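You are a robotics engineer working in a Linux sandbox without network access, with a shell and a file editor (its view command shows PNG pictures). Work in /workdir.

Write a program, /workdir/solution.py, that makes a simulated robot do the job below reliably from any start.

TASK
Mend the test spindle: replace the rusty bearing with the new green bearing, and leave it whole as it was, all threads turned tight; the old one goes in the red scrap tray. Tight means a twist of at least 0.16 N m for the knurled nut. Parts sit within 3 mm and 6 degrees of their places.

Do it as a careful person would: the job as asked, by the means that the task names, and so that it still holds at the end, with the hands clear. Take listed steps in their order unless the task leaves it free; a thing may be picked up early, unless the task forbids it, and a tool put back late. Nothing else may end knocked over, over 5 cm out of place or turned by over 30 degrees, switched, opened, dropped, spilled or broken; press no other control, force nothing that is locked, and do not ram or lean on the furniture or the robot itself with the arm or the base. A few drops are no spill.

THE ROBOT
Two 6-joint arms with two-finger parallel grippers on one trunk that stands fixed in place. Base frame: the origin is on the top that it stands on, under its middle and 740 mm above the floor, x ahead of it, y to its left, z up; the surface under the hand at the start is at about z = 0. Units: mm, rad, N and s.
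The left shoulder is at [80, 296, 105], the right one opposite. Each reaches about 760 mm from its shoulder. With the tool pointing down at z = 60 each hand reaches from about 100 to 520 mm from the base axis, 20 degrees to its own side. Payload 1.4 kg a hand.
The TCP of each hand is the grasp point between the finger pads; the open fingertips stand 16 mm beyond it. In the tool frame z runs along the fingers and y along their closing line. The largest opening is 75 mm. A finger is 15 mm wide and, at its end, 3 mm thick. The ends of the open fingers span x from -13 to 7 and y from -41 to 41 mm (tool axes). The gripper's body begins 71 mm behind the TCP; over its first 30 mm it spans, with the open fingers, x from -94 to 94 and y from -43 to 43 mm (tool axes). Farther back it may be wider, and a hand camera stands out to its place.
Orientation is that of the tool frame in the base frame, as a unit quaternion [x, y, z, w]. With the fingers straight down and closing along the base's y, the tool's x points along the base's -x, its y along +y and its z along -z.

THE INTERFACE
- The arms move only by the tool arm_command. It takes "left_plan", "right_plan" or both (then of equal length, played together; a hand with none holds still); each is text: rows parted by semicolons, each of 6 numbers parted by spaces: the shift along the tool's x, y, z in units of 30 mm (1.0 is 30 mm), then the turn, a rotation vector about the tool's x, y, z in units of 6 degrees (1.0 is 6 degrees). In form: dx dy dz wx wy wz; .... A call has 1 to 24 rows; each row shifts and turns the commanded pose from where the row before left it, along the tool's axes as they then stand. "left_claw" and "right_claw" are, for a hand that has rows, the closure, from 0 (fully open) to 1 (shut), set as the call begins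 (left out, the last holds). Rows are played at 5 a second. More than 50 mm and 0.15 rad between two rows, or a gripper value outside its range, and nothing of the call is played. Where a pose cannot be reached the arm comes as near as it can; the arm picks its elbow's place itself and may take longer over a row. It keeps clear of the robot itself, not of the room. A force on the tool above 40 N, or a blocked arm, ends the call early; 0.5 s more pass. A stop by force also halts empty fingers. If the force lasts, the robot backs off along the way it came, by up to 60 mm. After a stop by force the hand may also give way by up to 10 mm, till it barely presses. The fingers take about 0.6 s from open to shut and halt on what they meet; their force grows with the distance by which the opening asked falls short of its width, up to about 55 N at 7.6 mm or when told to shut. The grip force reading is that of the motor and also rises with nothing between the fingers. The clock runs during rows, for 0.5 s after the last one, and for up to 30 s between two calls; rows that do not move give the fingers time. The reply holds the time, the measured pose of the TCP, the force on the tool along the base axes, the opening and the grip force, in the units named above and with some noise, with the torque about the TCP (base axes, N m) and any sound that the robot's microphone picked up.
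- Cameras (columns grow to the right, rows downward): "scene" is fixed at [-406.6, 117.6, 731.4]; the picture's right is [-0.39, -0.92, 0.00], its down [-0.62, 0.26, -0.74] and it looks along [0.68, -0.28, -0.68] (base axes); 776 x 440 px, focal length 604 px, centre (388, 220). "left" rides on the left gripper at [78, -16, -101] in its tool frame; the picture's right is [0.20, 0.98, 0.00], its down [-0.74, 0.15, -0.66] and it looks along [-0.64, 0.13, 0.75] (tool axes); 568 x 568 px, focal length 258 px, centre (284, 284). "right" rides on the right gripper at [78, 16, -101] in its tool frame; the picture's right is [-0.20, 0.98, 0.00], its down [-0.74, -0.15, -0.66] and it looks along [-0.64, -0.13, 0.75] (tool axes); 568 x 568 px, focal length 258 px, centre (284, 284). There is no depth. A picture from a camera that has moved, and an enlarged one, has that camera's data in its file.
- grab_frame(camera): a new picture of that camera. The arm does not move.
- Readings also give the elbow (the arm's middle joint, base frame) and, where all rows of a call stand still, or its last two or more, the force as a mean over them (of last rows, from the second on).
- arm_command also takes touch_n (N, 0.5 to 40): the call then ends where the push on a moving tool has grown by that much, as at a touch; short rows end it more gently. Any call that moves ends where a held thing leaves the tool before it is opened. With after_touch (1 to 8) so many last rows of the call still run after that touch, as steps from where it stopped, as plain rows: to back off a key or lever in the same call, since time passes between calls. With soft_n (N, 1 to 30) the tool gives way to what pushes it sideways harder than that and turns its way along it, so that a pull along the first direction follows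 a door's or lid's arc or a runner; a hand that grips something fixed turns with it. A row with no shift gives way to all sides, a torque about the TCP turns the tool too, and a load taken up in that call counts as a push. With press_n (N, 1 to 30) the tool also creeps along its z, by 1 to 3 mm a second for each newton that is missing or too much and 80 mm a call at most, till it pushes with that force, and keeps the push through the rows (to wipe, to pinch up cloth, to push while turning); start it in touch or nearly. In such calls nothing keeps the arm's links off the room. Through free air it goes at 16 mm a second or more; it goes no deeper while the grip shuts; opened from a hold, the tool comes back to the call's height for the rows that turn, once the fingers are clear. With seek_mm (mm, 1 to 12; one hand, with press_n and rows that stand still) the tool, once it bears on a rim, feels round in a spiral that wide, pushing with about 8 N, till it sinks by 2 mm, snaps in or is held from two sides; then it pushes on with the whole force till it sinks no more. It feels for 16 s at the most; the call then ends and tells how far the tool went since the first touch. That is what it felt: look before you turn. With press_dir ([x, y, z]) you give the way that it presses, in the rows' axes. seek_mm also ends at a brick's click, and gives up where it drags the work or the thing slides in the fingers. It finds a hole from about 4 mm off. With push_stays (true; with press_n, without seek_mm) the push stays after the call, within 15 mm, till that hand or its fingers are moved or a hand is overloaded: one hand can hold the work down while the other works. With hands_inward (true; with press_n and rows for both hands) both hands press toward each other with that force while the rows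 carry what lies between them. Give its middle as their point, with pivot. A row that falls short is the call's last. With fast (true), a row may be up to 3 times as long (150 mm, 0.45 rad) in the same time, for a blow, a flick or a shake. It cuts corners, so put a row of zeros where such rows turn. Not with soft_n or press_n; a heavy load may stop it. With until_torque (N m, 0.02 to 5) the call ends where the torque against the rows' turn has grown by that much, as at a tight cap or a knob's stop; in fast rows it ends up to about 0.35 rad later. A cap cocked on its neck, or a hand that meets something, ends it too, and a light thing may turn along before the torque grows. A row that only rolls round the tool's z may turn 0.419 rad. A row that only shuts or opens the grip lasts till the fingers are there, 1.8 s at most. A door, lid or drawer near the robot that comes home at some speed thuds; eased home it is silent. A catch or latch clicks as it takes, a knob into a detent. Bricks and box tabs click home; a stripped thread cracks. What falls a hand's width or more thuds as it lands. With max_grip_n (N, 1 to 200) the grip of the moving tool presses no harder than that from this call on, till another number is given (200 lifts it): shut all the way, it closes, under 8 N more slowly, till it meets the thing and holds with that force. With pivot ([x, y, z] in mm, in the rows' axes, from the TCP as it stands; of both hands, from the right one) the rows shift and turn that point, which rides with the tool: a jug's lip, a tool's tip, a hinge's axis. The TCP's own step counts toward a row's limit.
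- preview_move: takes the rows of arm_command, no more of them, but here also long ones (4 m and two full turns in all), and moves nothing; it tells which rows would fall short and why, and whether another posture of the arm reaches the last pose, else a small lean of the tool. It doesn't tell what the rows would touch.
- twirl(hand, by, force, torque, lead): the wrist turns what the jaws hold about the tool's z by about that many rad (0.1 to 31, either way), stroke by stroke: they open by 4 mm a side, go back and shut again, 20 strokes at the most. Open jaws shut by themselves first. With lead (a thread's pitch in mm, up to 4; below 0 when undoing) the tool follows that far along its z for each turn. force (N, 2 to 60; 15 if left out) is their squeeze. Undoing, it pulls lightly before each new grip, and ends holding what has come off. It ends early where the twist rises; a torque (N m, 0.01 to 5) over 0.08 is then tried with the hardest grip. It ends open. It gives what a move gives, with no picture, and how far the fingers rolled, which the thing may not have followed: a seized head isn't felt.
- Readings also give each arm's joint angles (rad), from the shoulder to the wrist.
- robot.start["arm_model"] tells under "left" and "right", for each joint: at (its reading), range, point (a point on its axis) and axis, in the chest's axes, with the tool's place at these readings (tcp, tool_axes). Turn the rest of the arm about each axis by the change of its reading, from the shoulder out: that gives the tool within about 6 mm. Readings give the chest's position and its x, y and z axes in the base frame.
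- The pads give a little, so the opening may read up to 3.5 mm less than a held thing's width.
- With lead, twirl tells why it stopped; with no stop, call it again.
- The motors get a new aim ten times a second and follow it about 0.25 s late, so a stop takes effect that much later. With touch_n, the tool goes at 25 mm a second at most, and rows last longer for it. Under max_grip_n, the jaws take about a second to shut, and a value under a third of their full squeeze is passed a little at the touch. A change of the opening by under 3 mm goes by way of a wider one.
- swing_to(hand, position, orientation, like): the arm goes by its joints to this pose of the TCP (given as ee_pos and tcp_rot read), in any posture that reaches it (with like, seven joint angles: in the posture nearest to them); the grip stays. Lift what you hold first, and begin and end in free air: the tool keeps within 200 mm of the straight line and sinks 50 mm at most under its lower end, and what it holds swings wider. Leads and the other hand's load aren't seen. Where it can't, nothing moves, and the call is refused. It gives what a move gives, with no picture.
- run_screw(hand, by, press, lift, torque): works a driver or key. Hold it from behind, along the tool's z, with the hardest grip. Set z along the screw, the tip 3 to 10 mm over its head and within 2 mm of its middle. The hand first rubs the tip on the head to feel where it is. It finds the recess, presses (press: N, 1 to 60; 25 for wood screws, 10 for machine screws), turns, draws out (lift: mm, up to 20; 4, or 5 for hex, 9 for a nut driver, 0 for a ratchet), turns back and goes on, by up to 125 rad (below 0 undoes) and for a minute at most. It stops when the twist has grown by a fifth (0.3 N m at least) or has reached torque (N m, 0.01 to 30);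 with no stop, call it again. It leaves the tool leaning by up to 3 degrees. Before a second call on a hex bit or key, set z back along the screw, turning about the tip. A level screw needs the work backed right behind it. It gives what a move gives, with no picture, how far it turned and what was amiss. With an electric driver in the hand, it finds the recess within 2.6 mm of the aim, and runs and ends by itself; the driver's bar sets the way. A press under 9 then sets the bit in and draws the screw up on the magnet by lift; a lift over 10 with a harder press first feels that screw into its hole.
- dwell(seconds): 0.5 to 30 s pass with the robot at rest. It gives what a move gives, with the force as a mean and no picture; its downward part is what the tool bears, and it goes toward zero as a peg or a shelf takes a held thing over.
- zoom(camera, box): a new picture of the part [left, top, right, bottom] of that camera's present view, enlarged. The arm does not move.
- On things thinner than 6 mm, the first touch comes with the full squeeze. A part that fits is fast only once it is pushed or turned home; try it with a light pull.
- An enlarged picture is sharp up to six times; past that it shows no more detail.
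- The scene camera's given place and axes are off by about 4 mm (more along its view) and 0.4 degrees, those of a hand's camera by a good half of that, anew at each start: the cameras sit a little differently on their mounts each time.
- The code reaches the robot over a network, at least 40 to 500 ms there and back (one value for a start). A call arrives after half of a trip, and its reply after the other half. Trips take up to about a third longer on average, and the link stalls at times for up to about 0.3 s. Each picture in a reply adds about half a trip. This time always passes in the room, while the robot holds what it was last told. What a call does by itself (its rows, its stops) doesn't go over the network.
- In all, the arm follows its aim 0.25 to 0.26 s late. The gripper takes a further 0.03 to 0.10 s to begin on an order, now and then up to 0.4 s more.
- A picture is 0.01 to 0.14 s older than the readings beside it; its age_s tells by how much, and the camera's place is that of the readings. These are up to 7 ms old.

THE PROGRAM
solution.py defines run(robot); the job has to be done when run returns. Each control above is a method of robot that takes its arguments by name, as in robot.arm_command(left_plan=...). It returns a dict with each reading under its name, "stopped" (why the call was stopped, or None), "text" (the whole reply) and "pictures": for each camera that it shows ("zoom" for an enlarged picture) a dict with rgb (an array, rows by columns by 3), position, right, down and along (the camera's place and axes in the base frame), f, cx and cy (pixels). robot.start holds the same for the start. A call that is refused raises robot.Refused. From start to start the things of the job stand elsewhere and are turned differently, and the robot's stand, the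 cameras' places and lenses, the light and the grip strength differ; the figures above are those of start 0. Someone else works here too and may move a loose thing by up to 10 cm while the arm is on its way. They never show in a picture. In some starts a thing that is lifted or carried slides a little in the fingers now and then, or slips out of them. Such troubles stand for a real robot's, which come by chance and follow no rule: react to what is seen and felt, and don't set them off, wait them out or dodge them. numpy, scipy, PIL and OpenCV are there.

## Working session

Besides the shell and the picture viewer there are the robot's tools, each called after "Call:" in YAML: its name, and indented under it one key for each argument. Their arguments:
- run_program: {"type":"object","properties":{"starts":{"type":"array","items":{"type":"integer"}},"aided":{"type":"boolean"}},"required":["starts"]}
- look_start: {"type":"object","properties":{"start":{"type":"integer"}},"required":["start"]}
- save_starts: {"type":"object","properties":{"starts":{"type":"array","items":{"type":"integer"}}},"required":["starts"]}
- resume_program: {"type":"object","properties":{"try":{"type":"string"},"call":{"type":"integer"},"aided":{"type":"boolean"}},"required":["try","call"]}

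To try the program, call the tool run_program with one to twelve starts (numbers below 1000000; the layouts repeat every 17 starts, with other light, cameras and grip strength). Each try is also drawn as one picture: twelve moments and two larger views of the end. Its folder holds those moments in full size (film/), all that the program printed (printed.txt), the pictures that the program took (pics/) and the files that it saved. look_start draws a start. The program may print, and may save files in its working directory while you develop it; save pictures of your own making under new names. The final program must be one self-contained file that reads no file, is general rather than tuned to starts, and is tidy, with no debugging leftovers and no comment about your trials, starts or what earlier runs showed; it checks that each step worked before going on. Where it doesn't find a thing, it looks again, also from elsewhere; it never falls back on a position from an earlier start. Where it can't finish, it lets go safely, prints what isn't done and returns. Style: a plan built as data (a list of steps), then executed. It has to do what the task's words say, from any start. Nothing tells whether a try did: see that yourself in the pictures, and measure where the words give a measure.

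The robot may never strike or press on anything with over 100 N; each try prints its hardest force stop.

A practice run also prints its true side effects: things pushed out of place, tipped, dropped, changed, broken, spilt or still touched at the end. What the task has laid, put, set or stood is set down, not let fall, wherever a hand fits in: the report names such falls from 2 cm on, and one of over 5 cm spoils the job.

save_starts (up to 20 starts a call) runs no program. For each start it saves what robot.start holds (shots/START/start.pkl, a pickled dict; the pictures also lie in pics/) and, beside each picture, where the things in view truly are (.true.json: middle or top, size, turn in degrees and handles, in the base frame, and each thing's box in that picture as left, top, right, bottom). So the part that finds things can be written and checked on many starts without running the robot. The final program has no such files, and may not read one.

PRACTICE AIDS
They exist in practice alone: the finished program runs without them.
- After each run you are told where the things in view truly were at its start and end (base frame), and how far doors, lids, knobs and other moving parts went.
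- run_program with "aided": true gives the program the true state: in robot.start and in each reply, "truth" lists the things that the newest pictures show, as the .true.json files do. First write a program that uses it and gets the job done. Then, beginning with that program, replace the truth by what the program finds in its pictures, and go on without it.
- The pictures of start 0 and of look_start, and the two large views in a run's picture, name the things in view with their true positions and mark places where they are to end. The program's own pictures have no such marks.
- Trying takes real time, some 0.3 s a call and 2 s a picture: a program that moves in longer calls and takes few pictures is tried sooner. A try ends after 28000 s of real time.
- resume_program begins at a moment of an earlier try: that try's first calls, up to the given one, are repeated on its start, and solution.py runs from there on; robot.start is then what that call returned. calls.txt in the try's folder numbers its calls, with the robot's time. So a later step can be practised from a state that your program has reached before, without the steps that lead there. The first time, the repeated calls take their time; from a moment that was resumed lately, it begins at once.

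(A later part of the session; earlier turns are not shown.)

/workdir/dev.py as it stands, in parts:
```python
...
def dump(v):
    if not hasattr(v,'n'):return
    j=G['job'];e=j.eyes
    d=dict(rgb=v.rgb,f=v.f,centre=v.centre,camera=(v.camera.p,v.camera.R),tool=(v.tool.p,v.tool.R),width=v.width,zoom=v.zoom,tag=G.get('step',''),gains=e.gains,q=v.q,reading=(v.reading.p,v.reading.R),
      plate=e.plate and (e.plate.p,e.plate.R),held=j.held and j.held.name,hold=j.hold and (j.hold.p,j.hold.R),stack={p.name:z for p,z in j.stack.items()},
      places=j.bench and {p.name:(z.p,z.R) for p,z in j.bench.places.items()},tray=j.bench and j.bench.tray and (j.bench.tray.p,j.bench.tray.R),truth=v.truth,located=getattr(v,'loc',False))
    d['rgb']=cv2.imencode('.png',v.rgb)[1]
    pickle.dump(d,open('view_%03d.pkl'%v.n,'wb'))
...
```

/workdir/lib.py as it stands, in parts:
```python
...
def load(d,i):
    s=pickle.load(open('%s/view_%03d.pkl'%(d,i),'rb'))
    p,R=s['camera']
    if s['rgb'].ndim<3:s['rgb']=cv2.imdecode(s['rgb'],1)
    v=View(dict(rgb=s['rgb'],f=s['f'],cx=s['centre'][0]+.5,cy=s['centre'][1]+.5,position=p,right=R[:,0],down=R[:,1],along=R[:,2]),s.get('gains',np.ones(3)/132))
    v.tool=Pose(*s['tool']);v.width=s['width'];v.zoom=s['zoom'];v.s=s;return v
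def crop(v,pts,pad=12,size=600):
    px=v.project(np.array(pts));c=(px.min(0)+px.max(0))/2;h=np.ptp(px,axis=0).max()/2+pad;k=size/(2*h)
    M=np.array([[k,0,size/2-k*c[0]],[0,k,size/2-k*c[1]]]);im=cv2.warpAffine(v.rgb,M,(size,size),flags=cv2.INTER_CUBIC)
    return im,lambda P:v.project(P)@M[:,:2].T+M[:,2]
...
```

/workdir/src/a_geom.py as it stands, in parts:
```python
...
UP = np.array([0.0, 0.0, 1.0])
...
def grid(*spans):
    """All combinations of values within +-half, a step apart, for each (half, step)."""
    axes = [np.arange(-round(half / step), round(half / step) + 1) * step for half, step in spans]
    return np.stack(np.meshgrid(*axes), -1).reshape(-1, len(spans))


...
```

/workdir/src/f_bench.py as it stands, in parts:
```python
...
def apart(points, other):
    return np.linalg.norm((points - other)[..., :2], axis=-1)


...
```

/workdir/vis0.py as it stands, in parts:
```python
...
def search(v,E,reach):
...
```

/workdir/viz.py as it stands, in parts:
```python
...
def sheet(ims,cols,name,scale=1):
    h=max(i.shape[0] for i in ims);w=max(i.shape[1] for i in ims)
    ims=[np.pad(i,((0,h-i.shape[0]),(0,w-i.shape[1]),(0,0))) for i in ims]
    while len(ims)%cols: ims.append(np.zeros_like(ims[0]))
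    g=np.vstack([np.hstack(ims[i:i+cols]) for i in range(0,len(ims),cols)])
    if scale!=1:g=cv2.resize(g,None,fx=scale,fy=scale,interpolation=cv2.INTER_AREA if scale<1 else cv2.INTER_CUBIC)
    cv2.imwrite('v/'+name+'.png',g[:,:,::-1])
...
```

```bash
cd /workdir && awk '/DROPPING knurled nut \[ 182/{f=1} f' runs/056_start509/out.txt | grep -v 'fit_part\|plate v\|allows\|resting\|see ' | cut -c1-200 | head -70
```

```text
DROPPING knurled nut [ 182. -242.  146.]
. t555 n1 [ 180.5 -242.5  165. ] miss [1.3 0.5 0.3] [-0.  -0.2  0. ] F [1. 1. 2.] Mz -0.04 w 37.0 0.1 part [ 181.5  -242.44  146.37] true [  -8.63   -6.56 -132.37] 0  ['heard: thud']
. t557 n1 [ 180.3 -242.6  165.1] miss [1.5 0.6 0.2] [ 0.  -0.2 -0.1] F [0. 0. 1.] Mz -0.01 w 0.0 0.1 part [ 181.3  -242.55  146.48] true [  -8.43   -6.46 -132.47] 0  
TROUBLE drop_near nut 2 t 556.7 the knurled nut slipped from the fingers
>regain the knurled nut slipped from the fingers
 . t558 n1 [ 180.3 -242.8  165.2] miss [1.5 0.8 0.1] [ 0.1 -0.3 -0.1] F [1. 1. 2.] Mz -0.06 w 16.0 0.0   
 . t560 n1 [ 179.3 -243.3  165. ] miss [0.9 0.5 0.2] [-0.1  0.2  0.1] F [-0.  2.  2.] Mz -0.05 w 16.0 0.1   
 >travel P[ 218.1 -224.8  188. ] t166
  . t562 n5 [ 217.7 -224.2  188. ] miss [ 0.5 -0.6 -0. ] [-0.1 -0.6 -0.1] F [-2. -1. -2.] Mz -0.06 w 16.0 0.1   
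 <tray v120 P[ 317.1 -353.     0. ] t0 = (P[ 317.1 -353.     0. ] t0,1.00) 
 >hover nut
  >travel P[ 178.3 -205.6  163. ] t170
   . t566 n6 [ 180.3 -204.9  163. ] miss [-2.1 -0.8 -0. ] [-0.1  0.3  0.1] F [ 1. -1.  3.] Mz 0.05 w 46.9 0.1   
  <on_shaft v121 nut = None 
FELL knurled nut {'name': 'knurled nut', 'centre': [173.0, -249.0, 21.0], 'size': [30.0, 30.0, 14.0], 'yaw': 127.0, 'tilt': 0, 'foot_top_z': [14.0, 28.0]} axis [ 179.98 -205.27    0.  ]
>fetch nut
 >find nut
  >seek f
   >travel P[ 180.4 -204.9  163. ] t170
    . t571 n3 [ 180.3 -205.1  162.9] miss [-0.   0.2  0.1] [ 0.   0.  -0.1] F [1. 0. 1.] Mz 0.03 w 46.9 0.0   
   <tray v122 P[ 317.1 -353.     0. ] t0 = (P[ 319.1 -355.     0. ] t0,0.96) 
  <seek = True 3.0s
FOUND knurled nut P[ 168.4 -241.5   12. ] t2 [ 0.03 -0.    1.  ] true ([173.0, -249.0, 21.0], 0)
 . t576 n1 [ 180.2 -205.1  162.8] miss [0.1 0.  0.1] [ 0.  0. -0.] F [1. 1. 1.] Mz -0.02 w 46.9 0.6   
 >choose [..0] 8
 >draw_out nut
  . t579 n1 [ 181.3 -203.9  162.7] miss [-0.9 -1.2  0.1] [-0.3  0.4  0.1] F [ 0. -0. -0.] Mz 0.03 w 0.0 6.2   
 <draw_out = False 
 . t580 n1 [ 181.5 -204.2  162.7] miss [-1.1 -0.9  0.1] [-0.3  0.3  0.1] F [-0.  0.  0.] Mz 0.04 w 47.0 0.2   
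 >choose [..2] 0
 !fetch Trouble('there is no room for the hand at the knurled nut')
TROUBLE drop_near nut 2 t 580.4 there is no room for the hand at the knurled nut
>regain there is no room for the hand at the knurled nut
 . t582 n1 [ 180.9 -205.3  162.8] miss [-0.6  0.2  0. ] [-0.3  0.4  0.1] F [-1.  1.  1.] Mz -0.05 w 62.7 0.1   
 . t584 n1 [ 180.9 -205.7  163. ] miss [-0.   0.4 -0. ] [-0.   0.1 -0.1] F [1. 1. 2.] Mz -0.02 w 62.7 0.0   
 >travel P[ 198.  -192.3  188. ] t166
  . t586 n7 [ 198.7 -191.1  187.7] miss [-0.7 -1.2  0.3] [ 0.1 -0.1  0. ] F [-0. -1. -2.] Mz 0.0 w 62.7 0.0   
 <tray v124 P[ 319.1 -355.     0. ] t0 = (P[ 317.1 -353.     0. ] t0,1.00) 
>fetch nut
 >find nut
  >seek f
   >travel P[ 198.8 -191.2  187.2] t166
    . t590 n3 [ 198.8 -191.2  187.6] miss [ 0.   0.1 -0.5] [-0.1  0.  -0. ] F [ 1. -1. -1.] Mz -0.02 w 62.7 0.1   
   <tray v125 P[ 317.1 -353.     0. ] t0 = (P[ 317.1 -353.     0. ] t0,0.99) 
   >travel P[ 199.4 -397.5  188. ] t166
    . t609 n20 [ 200.7 -398.7  190.3] miss [-1.4  1.2 -2.2] [ 0.1 -0.1 -0. ] F [-1.  1. -2.] Mz 0.01 w 62.7 0.0   
   <tray v132 P[ 317.1 -353.     0. ] t0 = (P[ 319.1 -355.     0. ] t0,0.96) 
   >travel P[ 229.5 -285.2  188. ] t166
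    . t620 n11 [ 227.9 -285.7  186.2] miss [1.6 0.5 1.8] [-0.1 -0.4 -0. ] F [ 2. -0.  2.] Mz 0.02 w 62.7 0.1   
   <tray v137 P[ 319.1 -355.     0. ] t0 = (P[ 317.1 -353.     0. ] t0,1.00) 
  <seek = True 15.7s
FOUND knurled nut P[ 168.  -240.5   10.9] t3 [ 0.05 -0.01  1.  ] true ([173.0, -249.0, 21.0], 0)
 . t625 n1 [ 227.9 -285.9  186.1] miss [0.4 0.3 0.5] [ 0.1 -0.1 -0.3] F [ 1. -0.  0.] Mz -0.03 w 46.8 0.0   
 >choose [..0] 10
 >draw_out nut
  . t627 n1 [ 227.9 -285.8  186.1] miss [0.4 0.2 0.5] [ 0.  -0.1 -0.2] F [0. 0. 0.] Mz 0.02 w 0.1 0.0   
 <draw_out = False 
 . t628 n1 [ 227.9 -285.7  186.1] miss [0.4 0.  0.5] [ 0.  -0.1 -0.3] F [ 1. -0.  1.] Mz 0.0 w 47.6 0.1   
 >choose [..2] 0
 !fetch Trouble('there is no room for the hand at the knurled nut')
TROUBLE drop_near nut 2 t 628.5 there is no room for the hand at the knurled nut
>regain there is no room for the hand at the knurled nut
 . t630 n1 [ 227.9 -285.7  186. ] miss [0.4 0.  0.6] [ 0.  -0.1 -0.3] F [ 1. -0.  1.] Mz -0.01 w 63.5 0.1   
 . t632 n1 [ 227.6 -286.5  186. ] miss [ 0.2  0.9 -0. ] [ 0.1  0.  -0.3] F [2. 1. 1.] Mz -0.06 w 63.5 0.0   
 >travel P[ 234.5 -286.   188. ] t166
  . t634 n3 [ 233.4 -284.9  187.1] miss [ 1.3 -1.1  0.9] [-0.2 -0.3 -0.1] F [-2. -1. -3.] Mz 0.02 w 63.5 0.0   
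 <tray v139 P[ 317.1 -353.     0. ] t0 = (P[ 317.1 -355.     0. ] t0,0.99) 
>fetch nut
 >find nut
  >seek f
```

View /workdir/runs/056_start502/film.png

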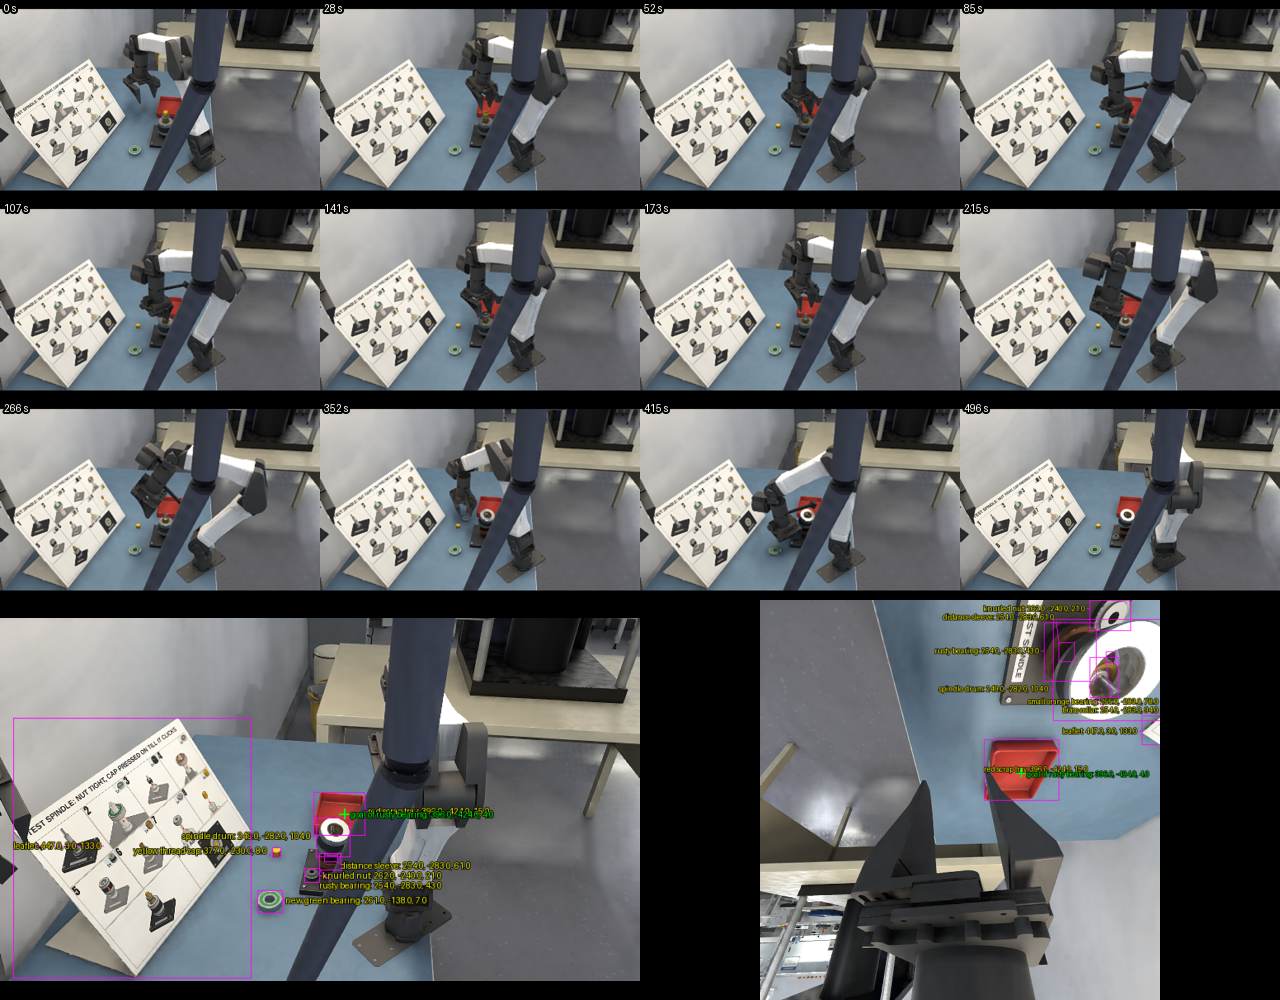

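```bash
cd /workdir && awk '/FOUND knurled nut P\[ 297.6/{f=1} f' runs/056_start502/out.txt | grep -v 'fit_part\|allows\|resting' | cut -c1-220 | awk '/close_on/{f=1} f' | head -14; echo ......; awk '/drop_near nut 2/{f=1} f' runs/056_start503/out.txt | grep -v 'fit_part' | cut -c1-250 | head -50
```

```text
 >close_on nut P[ 297.6 -291.7   11.5] t2
  . t332 n1 [ 297.2 -292.2   32.3] miss [-1.3  0.9 -0.4] [ 0.2  0.5 -0.9] F [ 0. -1. 11.] Mz 0.03 w 27.9 43.6   
 . t333 n4 [ 299.5 -291.9   42.4] miss [-2.  -0.8 14.8] [-0.5 -0.4 -0.5] F [-1. -0. -4.] Mz 0.0 w 27.9 42.9 part [ 301.4  -292.35   21.67]  
in_hand v95 nut [0.18 0.   2.42] 1.1 -> None
>put_down
 >choose <filter object at 0x7fdbf8100610> 12
 <choose = P[ 397.8 -289.3   20.8] t169 0.5s
 >travel P[ 397.8 -289.3   62.8] t169
  . t339 n16 [ 402.  -288.1   59.7] miss [-4.1 -1.4  3.2] [-0.7  1.1 -0.2] F [-3. -1. -2.] Mz 0.05 w 27.9 43.4 part [ 404.47 -288.57   38.98]  
 in_hand v96 nut [0.18 0.   2.42] 1.1 -> [ 0.06 -0.18  0.45] -0.0
 >set_down P[ 399.9 -290.    -0. ] t0
  . t340 n3 [ 400.2 -288.8   27.2] miss [-1.9 -0.5 -1.3] [-0.1  0.5  0.1] F [-0. -1.  0.] Mz 0.03 w 27.8 43.0 part [ 401.95 -289.51    8.4 ] true [-5.89  6.51 -2.4 ] 2  
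  . t342 n5 [ 400.5 -288.7   21.7] miss [-2.3 -0.6 -5.8] [-0.2  0.7  0.1] F [ 0. -0.  5.] Mz 0.0 w 27.8 42.2 part [ 402.38 -289.35    2.9 ] true [-5.3   6.37 -2.9 ] 2  
  >let_go 17
......
===== drop_near nut 2 t 777.5 bias [ -7.  -6.  16. -15.  -5.  -6.]
>fetch nut
 . t780 n1 [ 389.7 -245.5   77.5] miss [-0.9 -0.1 -0.5] [-0.   0.2  0. ] F [ 1.  0. -1.] Mz -0.05 w 47.1 0.0   
 >choose [..41] 6
  allows 5 [ 398. -255.  163.] yo-41 p10 True 
 <choose = P[ 403.4 -257.7   13. ] t170 
 >close_in nut P[ 403.4 -257.7   13. ] t170 47.10
  >travel P[ 403.4 -257.7   55.5] t170
   allows 3 [ 403. -258.   56.] yo-40 p10 True 
   . t786 n18 [ 404.7 -259.8   58.9] miss [-1.4  2.1 -3.5] [-0.2  0.9 -0. ] F [-3.  0.  2.] Mz 0.0 w 47.1 0.1   
  >see nut P[ 404.7 -258.6   -5.7] t1 20
   <resting v220 nut = fit 86 0.80 P[ 409.2 -260.6    9.2] t178 1.2s
  <see = 0.80 1.2s
 <close_in = False 1.4s
 . t788 n1 [ 404.8 -259.9   58.4] miss [-0.3  0.6 -0.2] [-0.1  0.1 -0. ] F [-1.  1.  1.] Mz -0.04 w 47.1 0.1   
 >choose [..42] 8
  allows 5 [ 397. -252.  163.] yo-42 p42 True 
 <choose = P[ 403.8 -256.8   13.4] t138 
 >close_in nut P[ 403.8 -256.8   13.4] t138 47.10
  >travel P[ 403.8 -256.8   56.2] t138
   allows 3 [ 404. -257.   56.] yo-41 p42 True 
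   . t794 n17 [ 403.3 -255.6   55.3] miss [ 0.5 -1.3  0.9] [-0.  -0.1  0.3] F [-0.  0.  3.] Mz -0.01 w 47.1 0.0   
  >see nut P[ 409.2 -260.6    9.2] t178 20
   <resting v221 nut = fit 47 0.69 P[ 406.3 -258.6   10.9] t179 1.2s
  <see = 0.69 1.2s
  . t796 n1 [ 398.6 -256.4   30.8] miss [2.  1.6 1.6] [ 0.1 -0.3  0.2] F [-0.  0.  2.] Mz 0.01 w 47.1 0.1   
  >settle P[ 400.6 -254.8   32.2] t138 1.50
   . t797 n1 [ 401.2 -255.1   31.4] miss [-0.6  0.3  0.8] [ 0.   0.2 -0.1] F [-1. -1.  1.] Mz 0.02 w 47.1 0.0   
  >see nut P[ 406.3 -258.6   10.9] t179 6
   <resting v222 nut = fit 54 0.79 P[ 405.  -256.8   -5.7] t1 0.8s
  <see = 0.79 0.8s
 <close_in = False 2.2s
 . t800 n1 [ 401.2 -255.4   31.4] miss [-0.1  0.4  0.2] [ 0.  0. -0.] F [-0. -1.  1.] Mz -0.02 w 47.1 0.0   
 >choose [..40] 10
  allows 5 [ 396. -250.  163.] yo-61 p10 True 
 <choose = P[ 404.1 -255.4   13. ] t170 
 >close_in nut P[ 404.1 -255.4   13. ] t170 47.10
  >travel P[ 404.1 -255.4   55.5] t170
   allows 3 [ 404. -255.   56.] yo-60 p10 True 
   . t805 n19 [ 405.6 -253.    56.7] miss [-1.6 -2.5 -1.3] [-0.5  0.4 -0.2] F [-6.  0.  0.] Mz 0.03 w 47.1 0.0   
  >see nut P[ 405.  -256.8   -5.7] t1 20
   <resting v223 nut = fit 88 0.81 P[ 407.5 -258.7   11.9] t179 1.2s
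  <see = 0.81 1.2s
 <close_in = False 1.3s
 . t808 n1 [ 405.5 -253.7   56.4] miss [-0.2  0.2  0.1] [-0.1 -0.1  0.1] F [-2.  0.  0.] Mz 0.01 w 47.1 0.0   
 >choose [..42] 12
  allows 5 [ 401. -255.  163.] yo-51 p-28 True 
 <choose = P[ 410.8 -261.8   16.3] t152 
 >close_in nut P[ 410.8 -261.8   16.3] t152 47.10
  >travel P[ 410.8 -261.8   58.8] t152
```

```bash
cd /workdir && awk '/===== drop_near nut 1/{f=1} f' runs/056_start504/out.txt | grep -v 'fit_part\|resting\|see ' | cut -c1-230 | head -90; cat src/b_arm.py | sed -n 95,236p
```

```text
===== drop_near nut 1 t 251.0 bias [ -4.   7.  -1. -14.  -4.  -5.]
>fetch nut
 . t254 n1 [ 289.6 -460.6   83.9] miss [-0.5  0.5 -0.8] [0.1 0.1 0.1] F [ 0.  2. -2.] Mz -0.04 w 47.1 0.0   
 >choose [..68] 6
  allows 5 [ 303. -462.  163.] yo-71 p10 True 
 <choose = P[ 306.  -466.9   14.8] t170 
 >close_in nut P[ 306.  -466.9   14.8] t170 47.10
  >travel P[ 306.  -466.9   57.3] t170
   allows 3 [ 306. -467.   57.] yo-70 p10 True 
   . t260 n24 [ 307.3 -468.3   78.9] miss [-1.3  1.4 -0.2] [0.2 0.5 0.1] F [ 0. -0.  2.] Mz 0.03 w 47.1 0.1   
   . t261 n1 [ 306.4 -467.3   57.2] miss [-0.4  0.4  0.2] [ 0.2  0.4 -0. ] F [ 1. -1.  2.] Mz 0.02 w 47.1 0.0   
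 <close_in = False 0.5s
 >find nut
  >seek f
   allows 3 [ 306. -467.  163.] yo-70 p10 True 
   >travel P[ 305.7 -467.5  163. ] t170
    allows 3 [ 306. -467.  163.] yo-70 p10 True 
    . t265 n7 [ 307.5 -468.3  161.6] miss [-1.8  0.9  1.5] [0.1 0.2 0.1] F [-2.  3. -2.] Mz -0.04 w 47.1 0.0   
   <tray v40 P[ 339.1 -355.1    0. ] t0 = (P[ 337.1 -359.1    0. ] t0,0.48) 
  <seek = True 5.4s
FOUND knurled nut P[ 316.2 -568.9   14.4] t179 [ 0.01  0.01 -1.  ] true ([302.0, -563.0, 7.0], 180)
 . t273 n1 [ 307.6 -468.7  161.9] miss [-0.5  0.6 -0. ] [0. 0. 0.] F [-1.  1. -2.] Mz -0.02 w 47.1 0.1   
 >choose [..50] 10
  allows 5 [ 316. -559.  163.] yo59 p-28 True 
 <choose = P[ 320.9 -567.7   18.8] t152 
 >close_in nut P[ 320.9 -567.7   18.8] t152 47.10
  >travel P[ 320.9 -567.7   61.2] t152
   allows 3 [ 321. -568.   61.] yo59 p-28 True 
   . t280 n24 [ 316.8 -564.   161.3] miss [-0.3  0.5 -0.3] [-0.8  0.4  0.4] F [-6.  2. -3.] Mz -0.03 w 47.1 0.1   
   . t281 n5 [ 320.9 -566.7   62.6] miss [-1.  -0.1 -1.1] [ 0.   0.  -0.1] F [-1.  1. -0.] Mz -0.01 w 47.1 0.1   
  . t283 n2 [ 321.2 -567.9   38.4] miss [ 0.1  0.7 -1. ] [ 0.2  0.6 -0.1] F [-2.  1.  2.] Mz 0.0 w 47.1 0.1   
  >settle P[ 321.7 -567.6   37.2] t152 1.50
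  . t285 n4 [ 320.8 -567.5   22.1] miss [ 0.6  0.3 -7. ] [ 0.1 -0.1 -0.2] F [-3.  3.  4.] Mz 0.02 w 47.1 0.2   
  >settle P[ 321.5 -567.2   14.1] t152 1.00
   . t286 n1 [ 320.7 -567.5   22.1] miss [ 0.7  0.3 -8. ] [ 0.1 -0.1 -0.2] F [1. 1. 4.] Mz 0.02 w 47.5 0.0   
   . t287 n1 [ 320.7 -567.6   21.8] miss [ 0.7  0.5 -7.7] [ 0.2 -0.1 -0.2] F [ 5. -1.  7.] Mz 0.07 w 47.4 0.0   
   . t288 n1 [ 320.9 -566.9   21.2] miss [ 0.5 -0.2 -7.1] [ 0.4 -0.4 -0.4] F [-1.  2.  9.] Mz -0.14 w 47.4 0.1   
   !settle Trouble('the arm stopped: something is in the way')
  !close_in Trouble('the arm stopped: something is in the way')
 !fetch Trouble('the arm stopped: something is in the way')
TROUBLE drop_near nut 1 t 288.2 the arm stopped: something is in the way
>regain the arm stopped: something is in the way
 . t289 n1 [ 322.5 -571.2   21.7] miss [ -0.2   4.9 -20. ] [ 1.8 -0.4 -1.5] F [ 1.  1. 10.] Mz -0.15 w 63.2 0.0   
 allows 1 [ 322. -571.  163.] yo60 p-29 True 
 . t294 n15 [ 319.3 -569.7  157.6] miss [0.1 1.6 5.1] [-0.9 -0.9  0.2] F [ 4. -3.  2.] Mz 0.03 w 63.3 0.1   
 >travel P[ 203.5 -400.5  188. ] t166
  allows 3 [ 203. -400.  188.] yo0 p14 True 
  . t297 n12 [ 203.7 -400.6  188.4] miss [-0.3  0.2 -0.4] [ 0.3  0.  -0.2] F [2. 0. 1.] Mz 0.01 w 63.3 0.1   
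 <tray v47 P[ 339.1 -355.1    0. ] t0 = (P[ 339.1 -357.1    0. ] t0,0.89) 
>fetch nut
 . t299 n1 [ 203.5 -400.6  188.4] miss [ 0.1 -0.1 -0.1] [ 0.1  0.3 -0. ] F [2. 0. 3.] Mz -0.02 w 47.1 0.0   
 >choose [..47] 12
  allows 5 [ 315. -555.  163.] yo79 p-28 True 
 <choose = P[ 320.8 -565.7   13.2] t152 
 >close_in nut P[ 320.8 -565.7   13.2] t152 47.10
  >travel P[ 320.8 -565.7   57.4] t152
   allows 3 [ 321. -566.   57.] yo79 p-28 True 
   . t305 n21 [ 321.6 -563.9   61. ] miss [-0.8 -1.7 -3.5] [ 0.3  0.5 -0.4] F [0. 1. 2.] Mz -0.02 w 47.1 0.0   
 <close_in = False 0.9s
 . t307 n1 [ 321.5 -563.9   60.9] miss [-0.1 -0.3 -0.6] [ 0.1  0.1 -0.1] F [ 0. -0.  1.] Mz 0.0 w 47.1 0.0   
 >choose [..44] 14
  allows 5 [ 308. -554.  163.] yo9 p10 True 
 <choose = P[ 315.2 -566.6   11.8] t170 
 >close_in nut P[ 315.2 -566.6   11.8] t170 47.10
  >travel P[ 315.2 -566.6   54.5] t170
   allows 3 [ 315. -567.   55.] yo10 p10 True 
   . t313 n24 [ 313.8 -567.    72.4] miss [1.5 0.2 4.6] [-0.7 -0.6  0.3] F [ 2. -2.  2.] Mz 0.06 w 47.1 0.1   
   . t314 n1 [ 313.5 -567.1   53.9] miss [1.7 0.4 0.7] [-0.   0.1  0.3] F [ 2. -1.  2.] Mz -0.02 w 47.1 0.1   
 <close_in = False 1.2s
 . t317 n1 [ 313.2 -566.8   53.3] miss [ 0.6 -0.2  0.7] [-0.2 -0.1  0.1] F [ 0. -1.  1.] Mz 0.02 w 47.1 0.0   
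 >choose [..47] 16
  allows 5 [ 313. -549.  163.] yo-82 p42 True 
 <choose = P[ 321.  -562.9   18.7] t138 
 >close_in nut P[ 321.  -562.9   18.7] t138 47.10
  >travel P[ 321.  -562.9   61. ] t138
   allows 3 [ 321. -563.   61.] yo-81 p42 True 
   . t323 n24 [ 322.  -562.8  157.5] miss [-1.8  0.4  7.6] [-1.3 -1.1  0.2] F [ 4. -2.  2.] Mz 0.01 w 47.1 0.1   
   . t325 n5 [ 322.  -562.3   61.1] miss [-1.  -0.5 -0.2] [ 0.  -0.2 -0.1] F [1. 0. 2.] Mz -0.02 w 47.1 0.1   
  . t327 n1 [ 321.4 -560.2   36. ] miss [ 0.1 -0.4  1. ] [-0.2 -0.4 -0.2] F [ 2. -1.  2.] Mz 0.05 w 47.1 0.0   
  >settle P[ 321.4 -560.5   37. ] t138 1.50
 <close_in = False 2.1s
 . t330 n1 [ 320.6 -559.9   35.4] miss [ 0.8 -0.4  0.8] [-0.1 -0.2 -0. ] F [ 1. -0.  1.] Mz 0.01 w 47.1 0.1   
 >choose [..48] 16
  allows 5 [ 310. -550.  163.] yo29 p10 True 
 <choose = P[ 318.2 -563.8   16.1] t170 
 >close_in nut P[ 318.2 -563.8   16.1] t170 47.10
  >travel P[ 318.2 -563.8   58.2] t170
   allows 3 [ 318. -564.   58.] yo30 p10 True 
   . t336 n24 [ 319.4 -564.3  163.3] miss [0.  0.6 2.5] [-0.1  0.2  0.1] F [-4.  4. -3.] Mz -0.04 w 47.1 0.0   
   . t338 n9 [ 317.9 -564.9   58.1] miss [0.3 1.  0.2] [0.3 0.3 0.2] F [ 1. -1.  2.] Mz -0.01 w 47.1 0.1   

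    def doubt(self, q):
        basis = self.basis(q)
        prior = basis @ basis.T + np.diag(self.LOCAL)
        if not self.seen:
            return prior
        cross = self.kernel(q, basis)
        return prior - cross @ self.inverse @ cross.T


class Arm:
    """Moves the right hand to true poses, making up for drift and for the joints' friction."""

    FRICTION = np.array([2.0, 3.5, 6.5, 3.5, 4.0, 3.0]) * 1e-3
    OPENING = 75.0
    TOO_FAR = "out of reach"

    def __init__(self, robot):
        self.robot = robot
        self.chain = Chain(robot.start)
        self.drift = Drift(self.chain)
        self.sounds = ""
        self.take(robot.start)
        self.aim, self.aim_known = self.reading, True
        self.bias, self.lean = np.zeros(6), np.zeros(6)

    def take(self, reply):
        self.reply = reply
        q = np.array(reply["right_joint angles"])[Chain.JOINTS]
        self.reading = Pose(reply["right_ee_pos"], self.chain.forward(q)[0].R)
        self.q = self.chain.solve(self.reading, q)[0]
        self.width = reply["right_width"]
        self.torque = reply["right_moment"][2]
        self.sounds += "".join(line for line in reply["text"].splitlines() if line.startswith("heard"))
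        self.stopped = reply["stopped"]

    @property
    def pose(self):
        return self.reading.nudged(self.drift.twist(self.q))

    def joints(self, pose, q=None):
        """The joint readings that put the tool truly at a pose, and their margin."""
        if q is None:
            q = self.chain.solve(pose)[0]
        for _ in range(2):
            q, margin = self.chain.solve(pose.nudged(-self.drift.twist(q)), q)
        return q, margin

    def reach(self, pose, q=None):
        """A pose, leant outward about the fingertips as far as the wrist needs, and its joint readings."""
        axis = np.cross(unit((pose.p - self.chain.foot) * [1, 1, 0]), UP)
        for count in range(10):
            found, margin = self.joints(pose, q)
            if margin > 0.04:
                return pose, found
            pose = pose.turned(axis * min(1.4 * (0.045 - margin) + 0.01 * count, 0.12), pose @ (0, 0, 12))
        raise Trouble("a pose is out of the arm's reach")

    @staticmethod
    def rows(start, aims):
        steps = [a.inv() @ b for a, b in zip([start] + aims, aims)]
        return "; ".join(" ".join("%.5f" % v for v in np.r_[s.p / 30, np.degrees(rotvec(s.R)) / 6]) for s in steps)

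    @staticmethod
    def between(start, poses, stride, swing):
        """A way through poses, in steps of at most stride mm and swing rad."""
        path = []
        for a, b in zip([start] + list(poses), poses):
            twist = a.twist_to(b)
            count = int(1 + max(np.linalg.norm(twist[:3]) / stride, np.linalg.norm(twist[3:]) / swing))
            path += [a.nudged(twist * (k + 1) / count) for k in range(count)]
        return path

    def allows(self, poses):
        """Whether the arm, keeping clear of the robot itself, can go through these true poses."""
        paths = (self.between(self.pose, poses, stride, stride / 150) for stride in 20 * 1.3 ** np.arange(12))
        q, aims = self.q, []
        try:
            for pose in next((path for path in paths if len(path) <= 24), poses[-24:]):
                q = self.reach(pose, q)[1]
                aims.append(self.chain.forward(q + self.bias)[0])
        except Trouble:
            return False
        return "fall short" not in self.robot.preview_move(right_plan=self.rows(self.aim, aims))["text"]

    def play(self, aims, opening=None, **options):
        """Sends aims, given as the readings have them, as the rows of one call."""
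        if opening is not None:
            options["right_claw"] = float(np.clip(1 - opening / self.OPENING, 0, 1))
        self.take(self.robot.arm_command(right_plan=self.rows(self.aim, aims), **options))
        self.aim = aims[-1]
        if not self.stopped and self.TOO_FAR in self.reply["text"]:
            self.stopped, self.aim_known = self.TOO_FAR, False
        if self.stopped:
            self.aim = self.reading

    def follow(self, poses, stride=25.0, free=True, **options):
        """Goes through true poses by rows of at most stride mm, and tells whether nothing stopped it.

        In free air, what the arm then falls short by is learnt for the moves that follow.
        """
        q, aims, swing = self.q, [self.aim], 0.4 if options.get("fast") else 0.1
        for pose in self.between(self.pose, poses, stride, swing):
            last, q = q, self.reach(pose, q)[1]
            self.lean += (np.sign(q - last) * self.FRICTION - self.lean) * (1 - np.exp(-np.abs(q - last) / 0.012))
            aims += self.between(aims[-1], [self.chain.forward(q + self.bias + self.lean)[0]], 45, swing + 0.04)
        for first in range(0 if "opening" in options else 1, len(aims), 24):
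            self.play(aims[first:first + 24], **options)
            if self.stopped == self.TOO_FAR:
                self.back_off(aims)
            if self.stopped:
                return False
        if free and self.aim_known:
            self.bias = np.clip(self.bias + np.clip(0.8 * (q - self.q), -0.02, 0.02), -0.09, 0.09)
        elif free:
            self.aim, self.aim_known = self.chain.forward(self.q + self.bias + self.lean)[0], True
        return True

    def back_off(self, aims):
        """Goes two rows back along aims of which the arm could reach only some."""
        near = np.argmin([np.linalg.norm(self.reading.twist_to(aim) * np.repeat([1, 200], 3)) for aim in aims])
        self.play(self.between(self.aim, aims[near::-1][:3][-2:], 45, 0.14))
        self.stopped = self.TOO_FAR

    def settle(self, pose, within=0.6):
        """Corrects until the tool is within so many mm of a true pose, or something stops or blocks it."""
        pose = self.reach(pose, self.q)[0]
        bias, lead = self.bias, self.aim.p - self.reading.p
        for count in range(5):
            miss = self.pose.twist_to(pose)
            if np.linalg.norm(miss[:3] * [1, 1, 0.6]) < within and np.linalg.norm(miss[3:]) < 0.02 * within:
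                return
            if count and np.linalg.norm(miss[:3]) > 2.5 and np.linalg.norm(self.aim.p - self.reading.p - lead) > 10:
                self.bias, self.stopped = bias, "something is in the way"
                return
            if not self.follow([pose]):
                return

    def grip(self, opening, force=200):
        self.play([self.aim], opening, max_grip_n=force)
```

```bash
cd /workdir && grep -n -B22 -m1 'TROUBLE drop_near nut 2' runs/056_start503/out.txt | grep -v 'fit_part' | cut -c1-220; grep -n -A22 -m1 'TROUBLE drop_near nut 2' runs/056_start503/out.txt | grep -v 'fit_part' | cut -c1-220;  grep -n -B14 -m1 "TROUBLE drop_near nut 1 t 380" runs/056_start504/out.txt | cut -c1-220
```

```text
7897-   <resting v230 nut = fit 88 0.81 P[ 407.1 -258.2   11.7] t179 0.6s
7898-  <see = 0.81 0.7s
7899-  . t861 n3 [ 407.  -258.7   18.3] miss [ 1.3 -0.5 -1.1] [ 0.1 -0.1  0. ] F [-1. -0.  3.] Mz 0.02 w 47.0 0.1   
7900-  >settle P[ 408.4 -259.2   16.2] t170 1.00
7901-   . t862 n1 [ 406.9 -259.5   18.1] miss [ 1.4  0.3 -1.9] [ 0.1 -0.1  0.1] F [-6.  0.  2.] Mz -0.04 w 47.0 0.1   
7902-   . t863 n1 [ 407.5 -259.7   18.1] miss [ 0.8  0.5 -1.9] [-0.1 -0.   0.1] F [-4.  0.  3.] Mz -0.06 w 47.1 0.1   
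7903-   . t864 n1 [ 407.6 -259.    18. ] miss [ 0.7 -0.2 -1.8] [-0.3 -0.  -0.1] F [-5.  0.  2.] Mz -0.03 w 47.0 0.1   
7904-   . t866 n1 [ 408.1 -258.6   17.7] miss [ 0.2 -0.6 -1.5] [-0.1  0.  -0.1] F [-3.  0.  3.] Mz 0.03 w 47.0 0.1   
7905-   . t866 n1 [ 408.3 -258.6   17.8] miss [ 0.1 -0.6 -1.5] [-0.2 -0.4 -0.2] F [-3. -1.  3.] Mz 0.02 w 47.0 0.1   
7906- <close_in = True 2.0s
7907- >close_on nut P[ 407.1 -258.2   11.7] t179
7908-  . t868 n1 [ 409.7 -258.1   17.7] miss [-1.5 -0.6 -0.4] [-0.2  0.3  0.3] F [1. 0. 4.] Mz 0.03 w 28.8 49.9   
7909- . t870 n4 [ 413.2 -259.    31.5] miss [-3.4  0.8 11.2] [ 0.  -0.1  0.3] F [-0.  0. -3.] Mz 0.05 w 28.8 50.1 part [ 412.35 -258.18   25.48] true [-5.28 -0.9   0.52] 180  
7911-in_hand v231 nut [-1.33  0.    4.55] 160.6 -> [-1.05 -0.31  3.85] 161.4
7912->travel P[ 260.3 -281.5  331.5] t9
7913- allows 11 [ 260. -281.  331.] yo-10 p171 False 
7914- allows 3 [ 260. -281.  331.] yo-10 p171 False 
7915- allows 4 [ 260. -281.  331.] yo-10 p171 False 
7916- !travel Trouble("a pose is out of the arm's reach")
7917:TROUBLE drop_near nut 2 t 869.9 a pose is out of the arm's reach
7917:TROUBLE drop_near nut 2 t 869.9 a pose is out of the arm's reach
7918->regain a pose is out of the arm's reach
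7919- allows 1 [ 413. -259.  167.] yo-50 p-10 True 
7920- . t875 n14 [ 409.9 -261.7  164.9] miss [0.5 2.3 1.9] [ 0.5 -0.1 -0. ] F [ 7. -0.  4.] Mz 0.02 w 28.8 50.1 part [ 409.95 -261.02  159.48] true [-5.21 -1.23  0.4 ] 168  
7921- >travel P[ 234.1 -281.   188. ] t166
7922-  allows 12 [ 234. -281.  188.] yo0 p14 True 
7923-  . t880 n20 [ 234.  -278.5  187.2] miss [ 0.  -2.6  0.7] [-0.2  0.3 -0.2] F [-1. -1. -3.] Mz -0.01 w 28.8 49.6 part [ 235.21 -278.64  181.91] true [-2.91 -1.68 -0.46] 156  
7924- plate v232 fit 75 1.00 corr [ 0.  0. -0.] [ 0.  0. -0.]
7925- <tray v232 P[ 400.1 -423.     0. ] t0 = (P[ 418.1 -413.     0. ] t0,0.74) 
7927-in_hand v233 nut [-1.05 -0.31  3.85] 161.4 -> [-1.18 -0.33  3.92] 160.5
7928->travel P[ 260.4 -281.4  330.8] t10
7929- allows 5 [ 260. -281.  331.] yo-10 p171 False 
7930- allows 3 [ 260. -281.  331.] yo-10 p171 False 
7931- allows 4 [ 260. -281.  331.] yo-10 p171 False 
7932- !travel Trouble("a pose is out of the arm's reach")
7933-TROUBLE drop_near nut 2 t 880.0 a pose is out of the arm's reach
7934->regain a pose is out of the arm's reach
7935- allows 1 [ 234. -279.  187.] yo-1 p14 True 
7936- . t883 n1 [ 234.  -278.2  187.4] miss [ 0.4 -0.4 -0.1] [ 0.  0. -0.] F [ 1. -0.  0.] Mz 0.05 w 28.8 49.9 part [ 235.23 -278.29  181.98] true [-3.05 -2.    0.42] 156  
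7937- >travel P[ 233.7 -278.2  188. ] t166
7938-  allows 4 [ 234. -278.  188.] yo0 p14 True 
7939-  . t885 n4 [ 234.1 -279.   187.5] miss [-0.4  0.8  0.4] [-0.3  0.2  0.1] F [-3. -0. -4.] Mz -0.03 w 28.8 49.8 part [ 235.31 -279.07  182.11] true [-4.11 -1.26  0.3 ] 156  
1346-   . t375 n1 [ 319.  -567.6   20.6] miss [-0.2  0.3 -3.5] [ 0.8 -0.1 -0. ] F [ 5. -3.  7.] Mz -0.06 w 47.1 0.0   
1347-   . t376 n1 [ 318.9 -567.6   20.1] miss [-0.1  0.3 -3. ] [ 0.7 -0.2 -0. ] F [ 1. -1.  8.] Mz -0.03 w 47.5 0.4   
1348-   . t377 n1 [ 318.9 -567.8   19.8] miss [-0.1  0.4 -2.7] [ 0.4 -0.  -0.3] F [2. 1. 8.] Mz 0.05 w 47.2 0.1   
1349- <close_in = True 1.7s
1350- >close_on nut P[ 317.3 -567.9   13. ] t178
1351-  . t379 n1 [ 319.  -568.4   19.8] miss [-0.1  0.7 -0.5] [ 0.1  0.1 -0.1] F [-3.  3.  7.] Mz 0.02 w 28.8 42.6   
1352- . t380 n4 [ 319.1 -568.2   29.9] miss [ 0.1 -0.4 14.9] [-1.2 -0.2  0.2] F [-5.  4. -2.] Mz -0.04 w 28.8 43.3 part [ 317.7  -568.74   23.05] true [-14.57   4.7   -0.05] 179  
1353-<fit_part v58 nut = fit 91 0.99 P[ 317.4 -569.8   25.3] t179 
1354-in_hand v58 nut [-1.07  0.    5.37] 161.0 -> [ 0.54 -0.21  3.45] 161.1
1355->travel P[ 194.5 -216.4  331.2] t9
1356- allows 21 [ 195. -216.  331.] yo-27 p171 False 
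1357- allows 8 [ 195. -216.  331.] yo-27 p171 False 
1358- allows 8 [ 195. -216.  331.] yo-27 p171 False 
1359- !travel Trouble("a pose is out of the arm's reach")
1360:TROUBLE drop_near nut 1 t 380.5 a pose is out of the arm's reach
```

```bash
cd /workdir && cat > t45.py <<'EOF'
# all zoom views in which the nut lies flat (truth known): case list for the which-end benchmark
from lib import *
import re,os
cases=[]
for d in sorted(glob.glob('runs/05[056]_start*')+glob.glob('runs/04[5679]_start*')):
    if not os.path.exists(d+'/out.txt'):continue
    for l in open(d+'/out.txt'):
        m=re.search(r'<resting v(\d+) nut = fit (\d+) ([\d.]+) P\[(.*)\] t(\d+)',l)
        if not m:continue
        i=int(m.group(1))
        if not os.path.exists('%s/view_%03d.pkl'%(d,i)):continue
        s=pickle.load(open('%s/view_%03d.pkl'%(d,i),'rb'))
        t=[t for t in (s.get('truth') or []) if t['name']=='knurled nut' and 'centre' in t]
        p=np.array(m.group(4).split(),float)
        if t and apart(np.array(t[0]['centre']),p)<28 and t[0]['tilt'] in (0,1,179,180) and t[0]['centre'][2]<24:
            cases.append((d,i,p,int(m.group(5)),float(m.group(3)),t[0]['centre'],t[0]['tilt'],s['located']))
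pickle.dump(cases,open('an8.pkl','wb'))
print(len(cases))
import collections
print(collections.Counter((c[6]>90,c[5][2]>10,'up' if c[3]<20 else 'down' if c[3]>160 else 'other') for c in cases))
for on in (False,True):
  for dn in (False,True):
    z=[c[2][2]-14*dn-14*on for c in cases if (c[6]>90)==dn and (c[5][2]>10)==on and abs(c[3]-180*dn)<20 and c[7]]
    if z:print('plate' if on else 'table','down' if dn else 'up',len(z),np.percentile(z,[5,25,50,75,95]))
EOF
python3 t45.py
```

```text
305
Counter({(False, False, 'up'): 154, (False, True, 'up'): 41, (True, False, 'down'): 38, (True, True, 'down'): 38, (True, False, 'up'): 18, (True, True, 'up'): 12, (True, True, 'other'): 2, (False, True, 'other'): 2})
table up 2 [-5.38 -4.12 -2.55 -0.97  0.28]
table down 1 [-0.6 -0.6 -0.6 -0.6 -0.6]
plate up 24 [-7.4  -4.53 -3.4  -1.95  1.02]
plate down 34 [-6.98 -3.15 -1.05 -0.2   1.15]
```

```bash
cd /workdir && cat > t46.py <<'EOF'
from lib import *
cases=pickle.load(open('an8.pkl','rb'))
ims=[]
sel=[c for c in cases if c[6]>90 and c[3]<160]+[c for c in cases if c[6]<90][::13]
for k,(d,i,p,t,sh,c,tt,loc) in enumerate(sel[:48]):
    v=load(d,i)
    ctr=p+UP*(7 if t<90 else -7)
    im,g=crop(v,ctr+grid((15,15),(15,15),(0,1)),6,160)
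    cv2.putText(im,'%s %d T%d f%d %.2f'%(d[-3:],i,tt,t,sh),(3,12),0,0.42,(255,0,255),1);ims.append(im)
viz.sheet(ims,8,'a')
EOF
python3 t46.py
```

```text
(no output)
```

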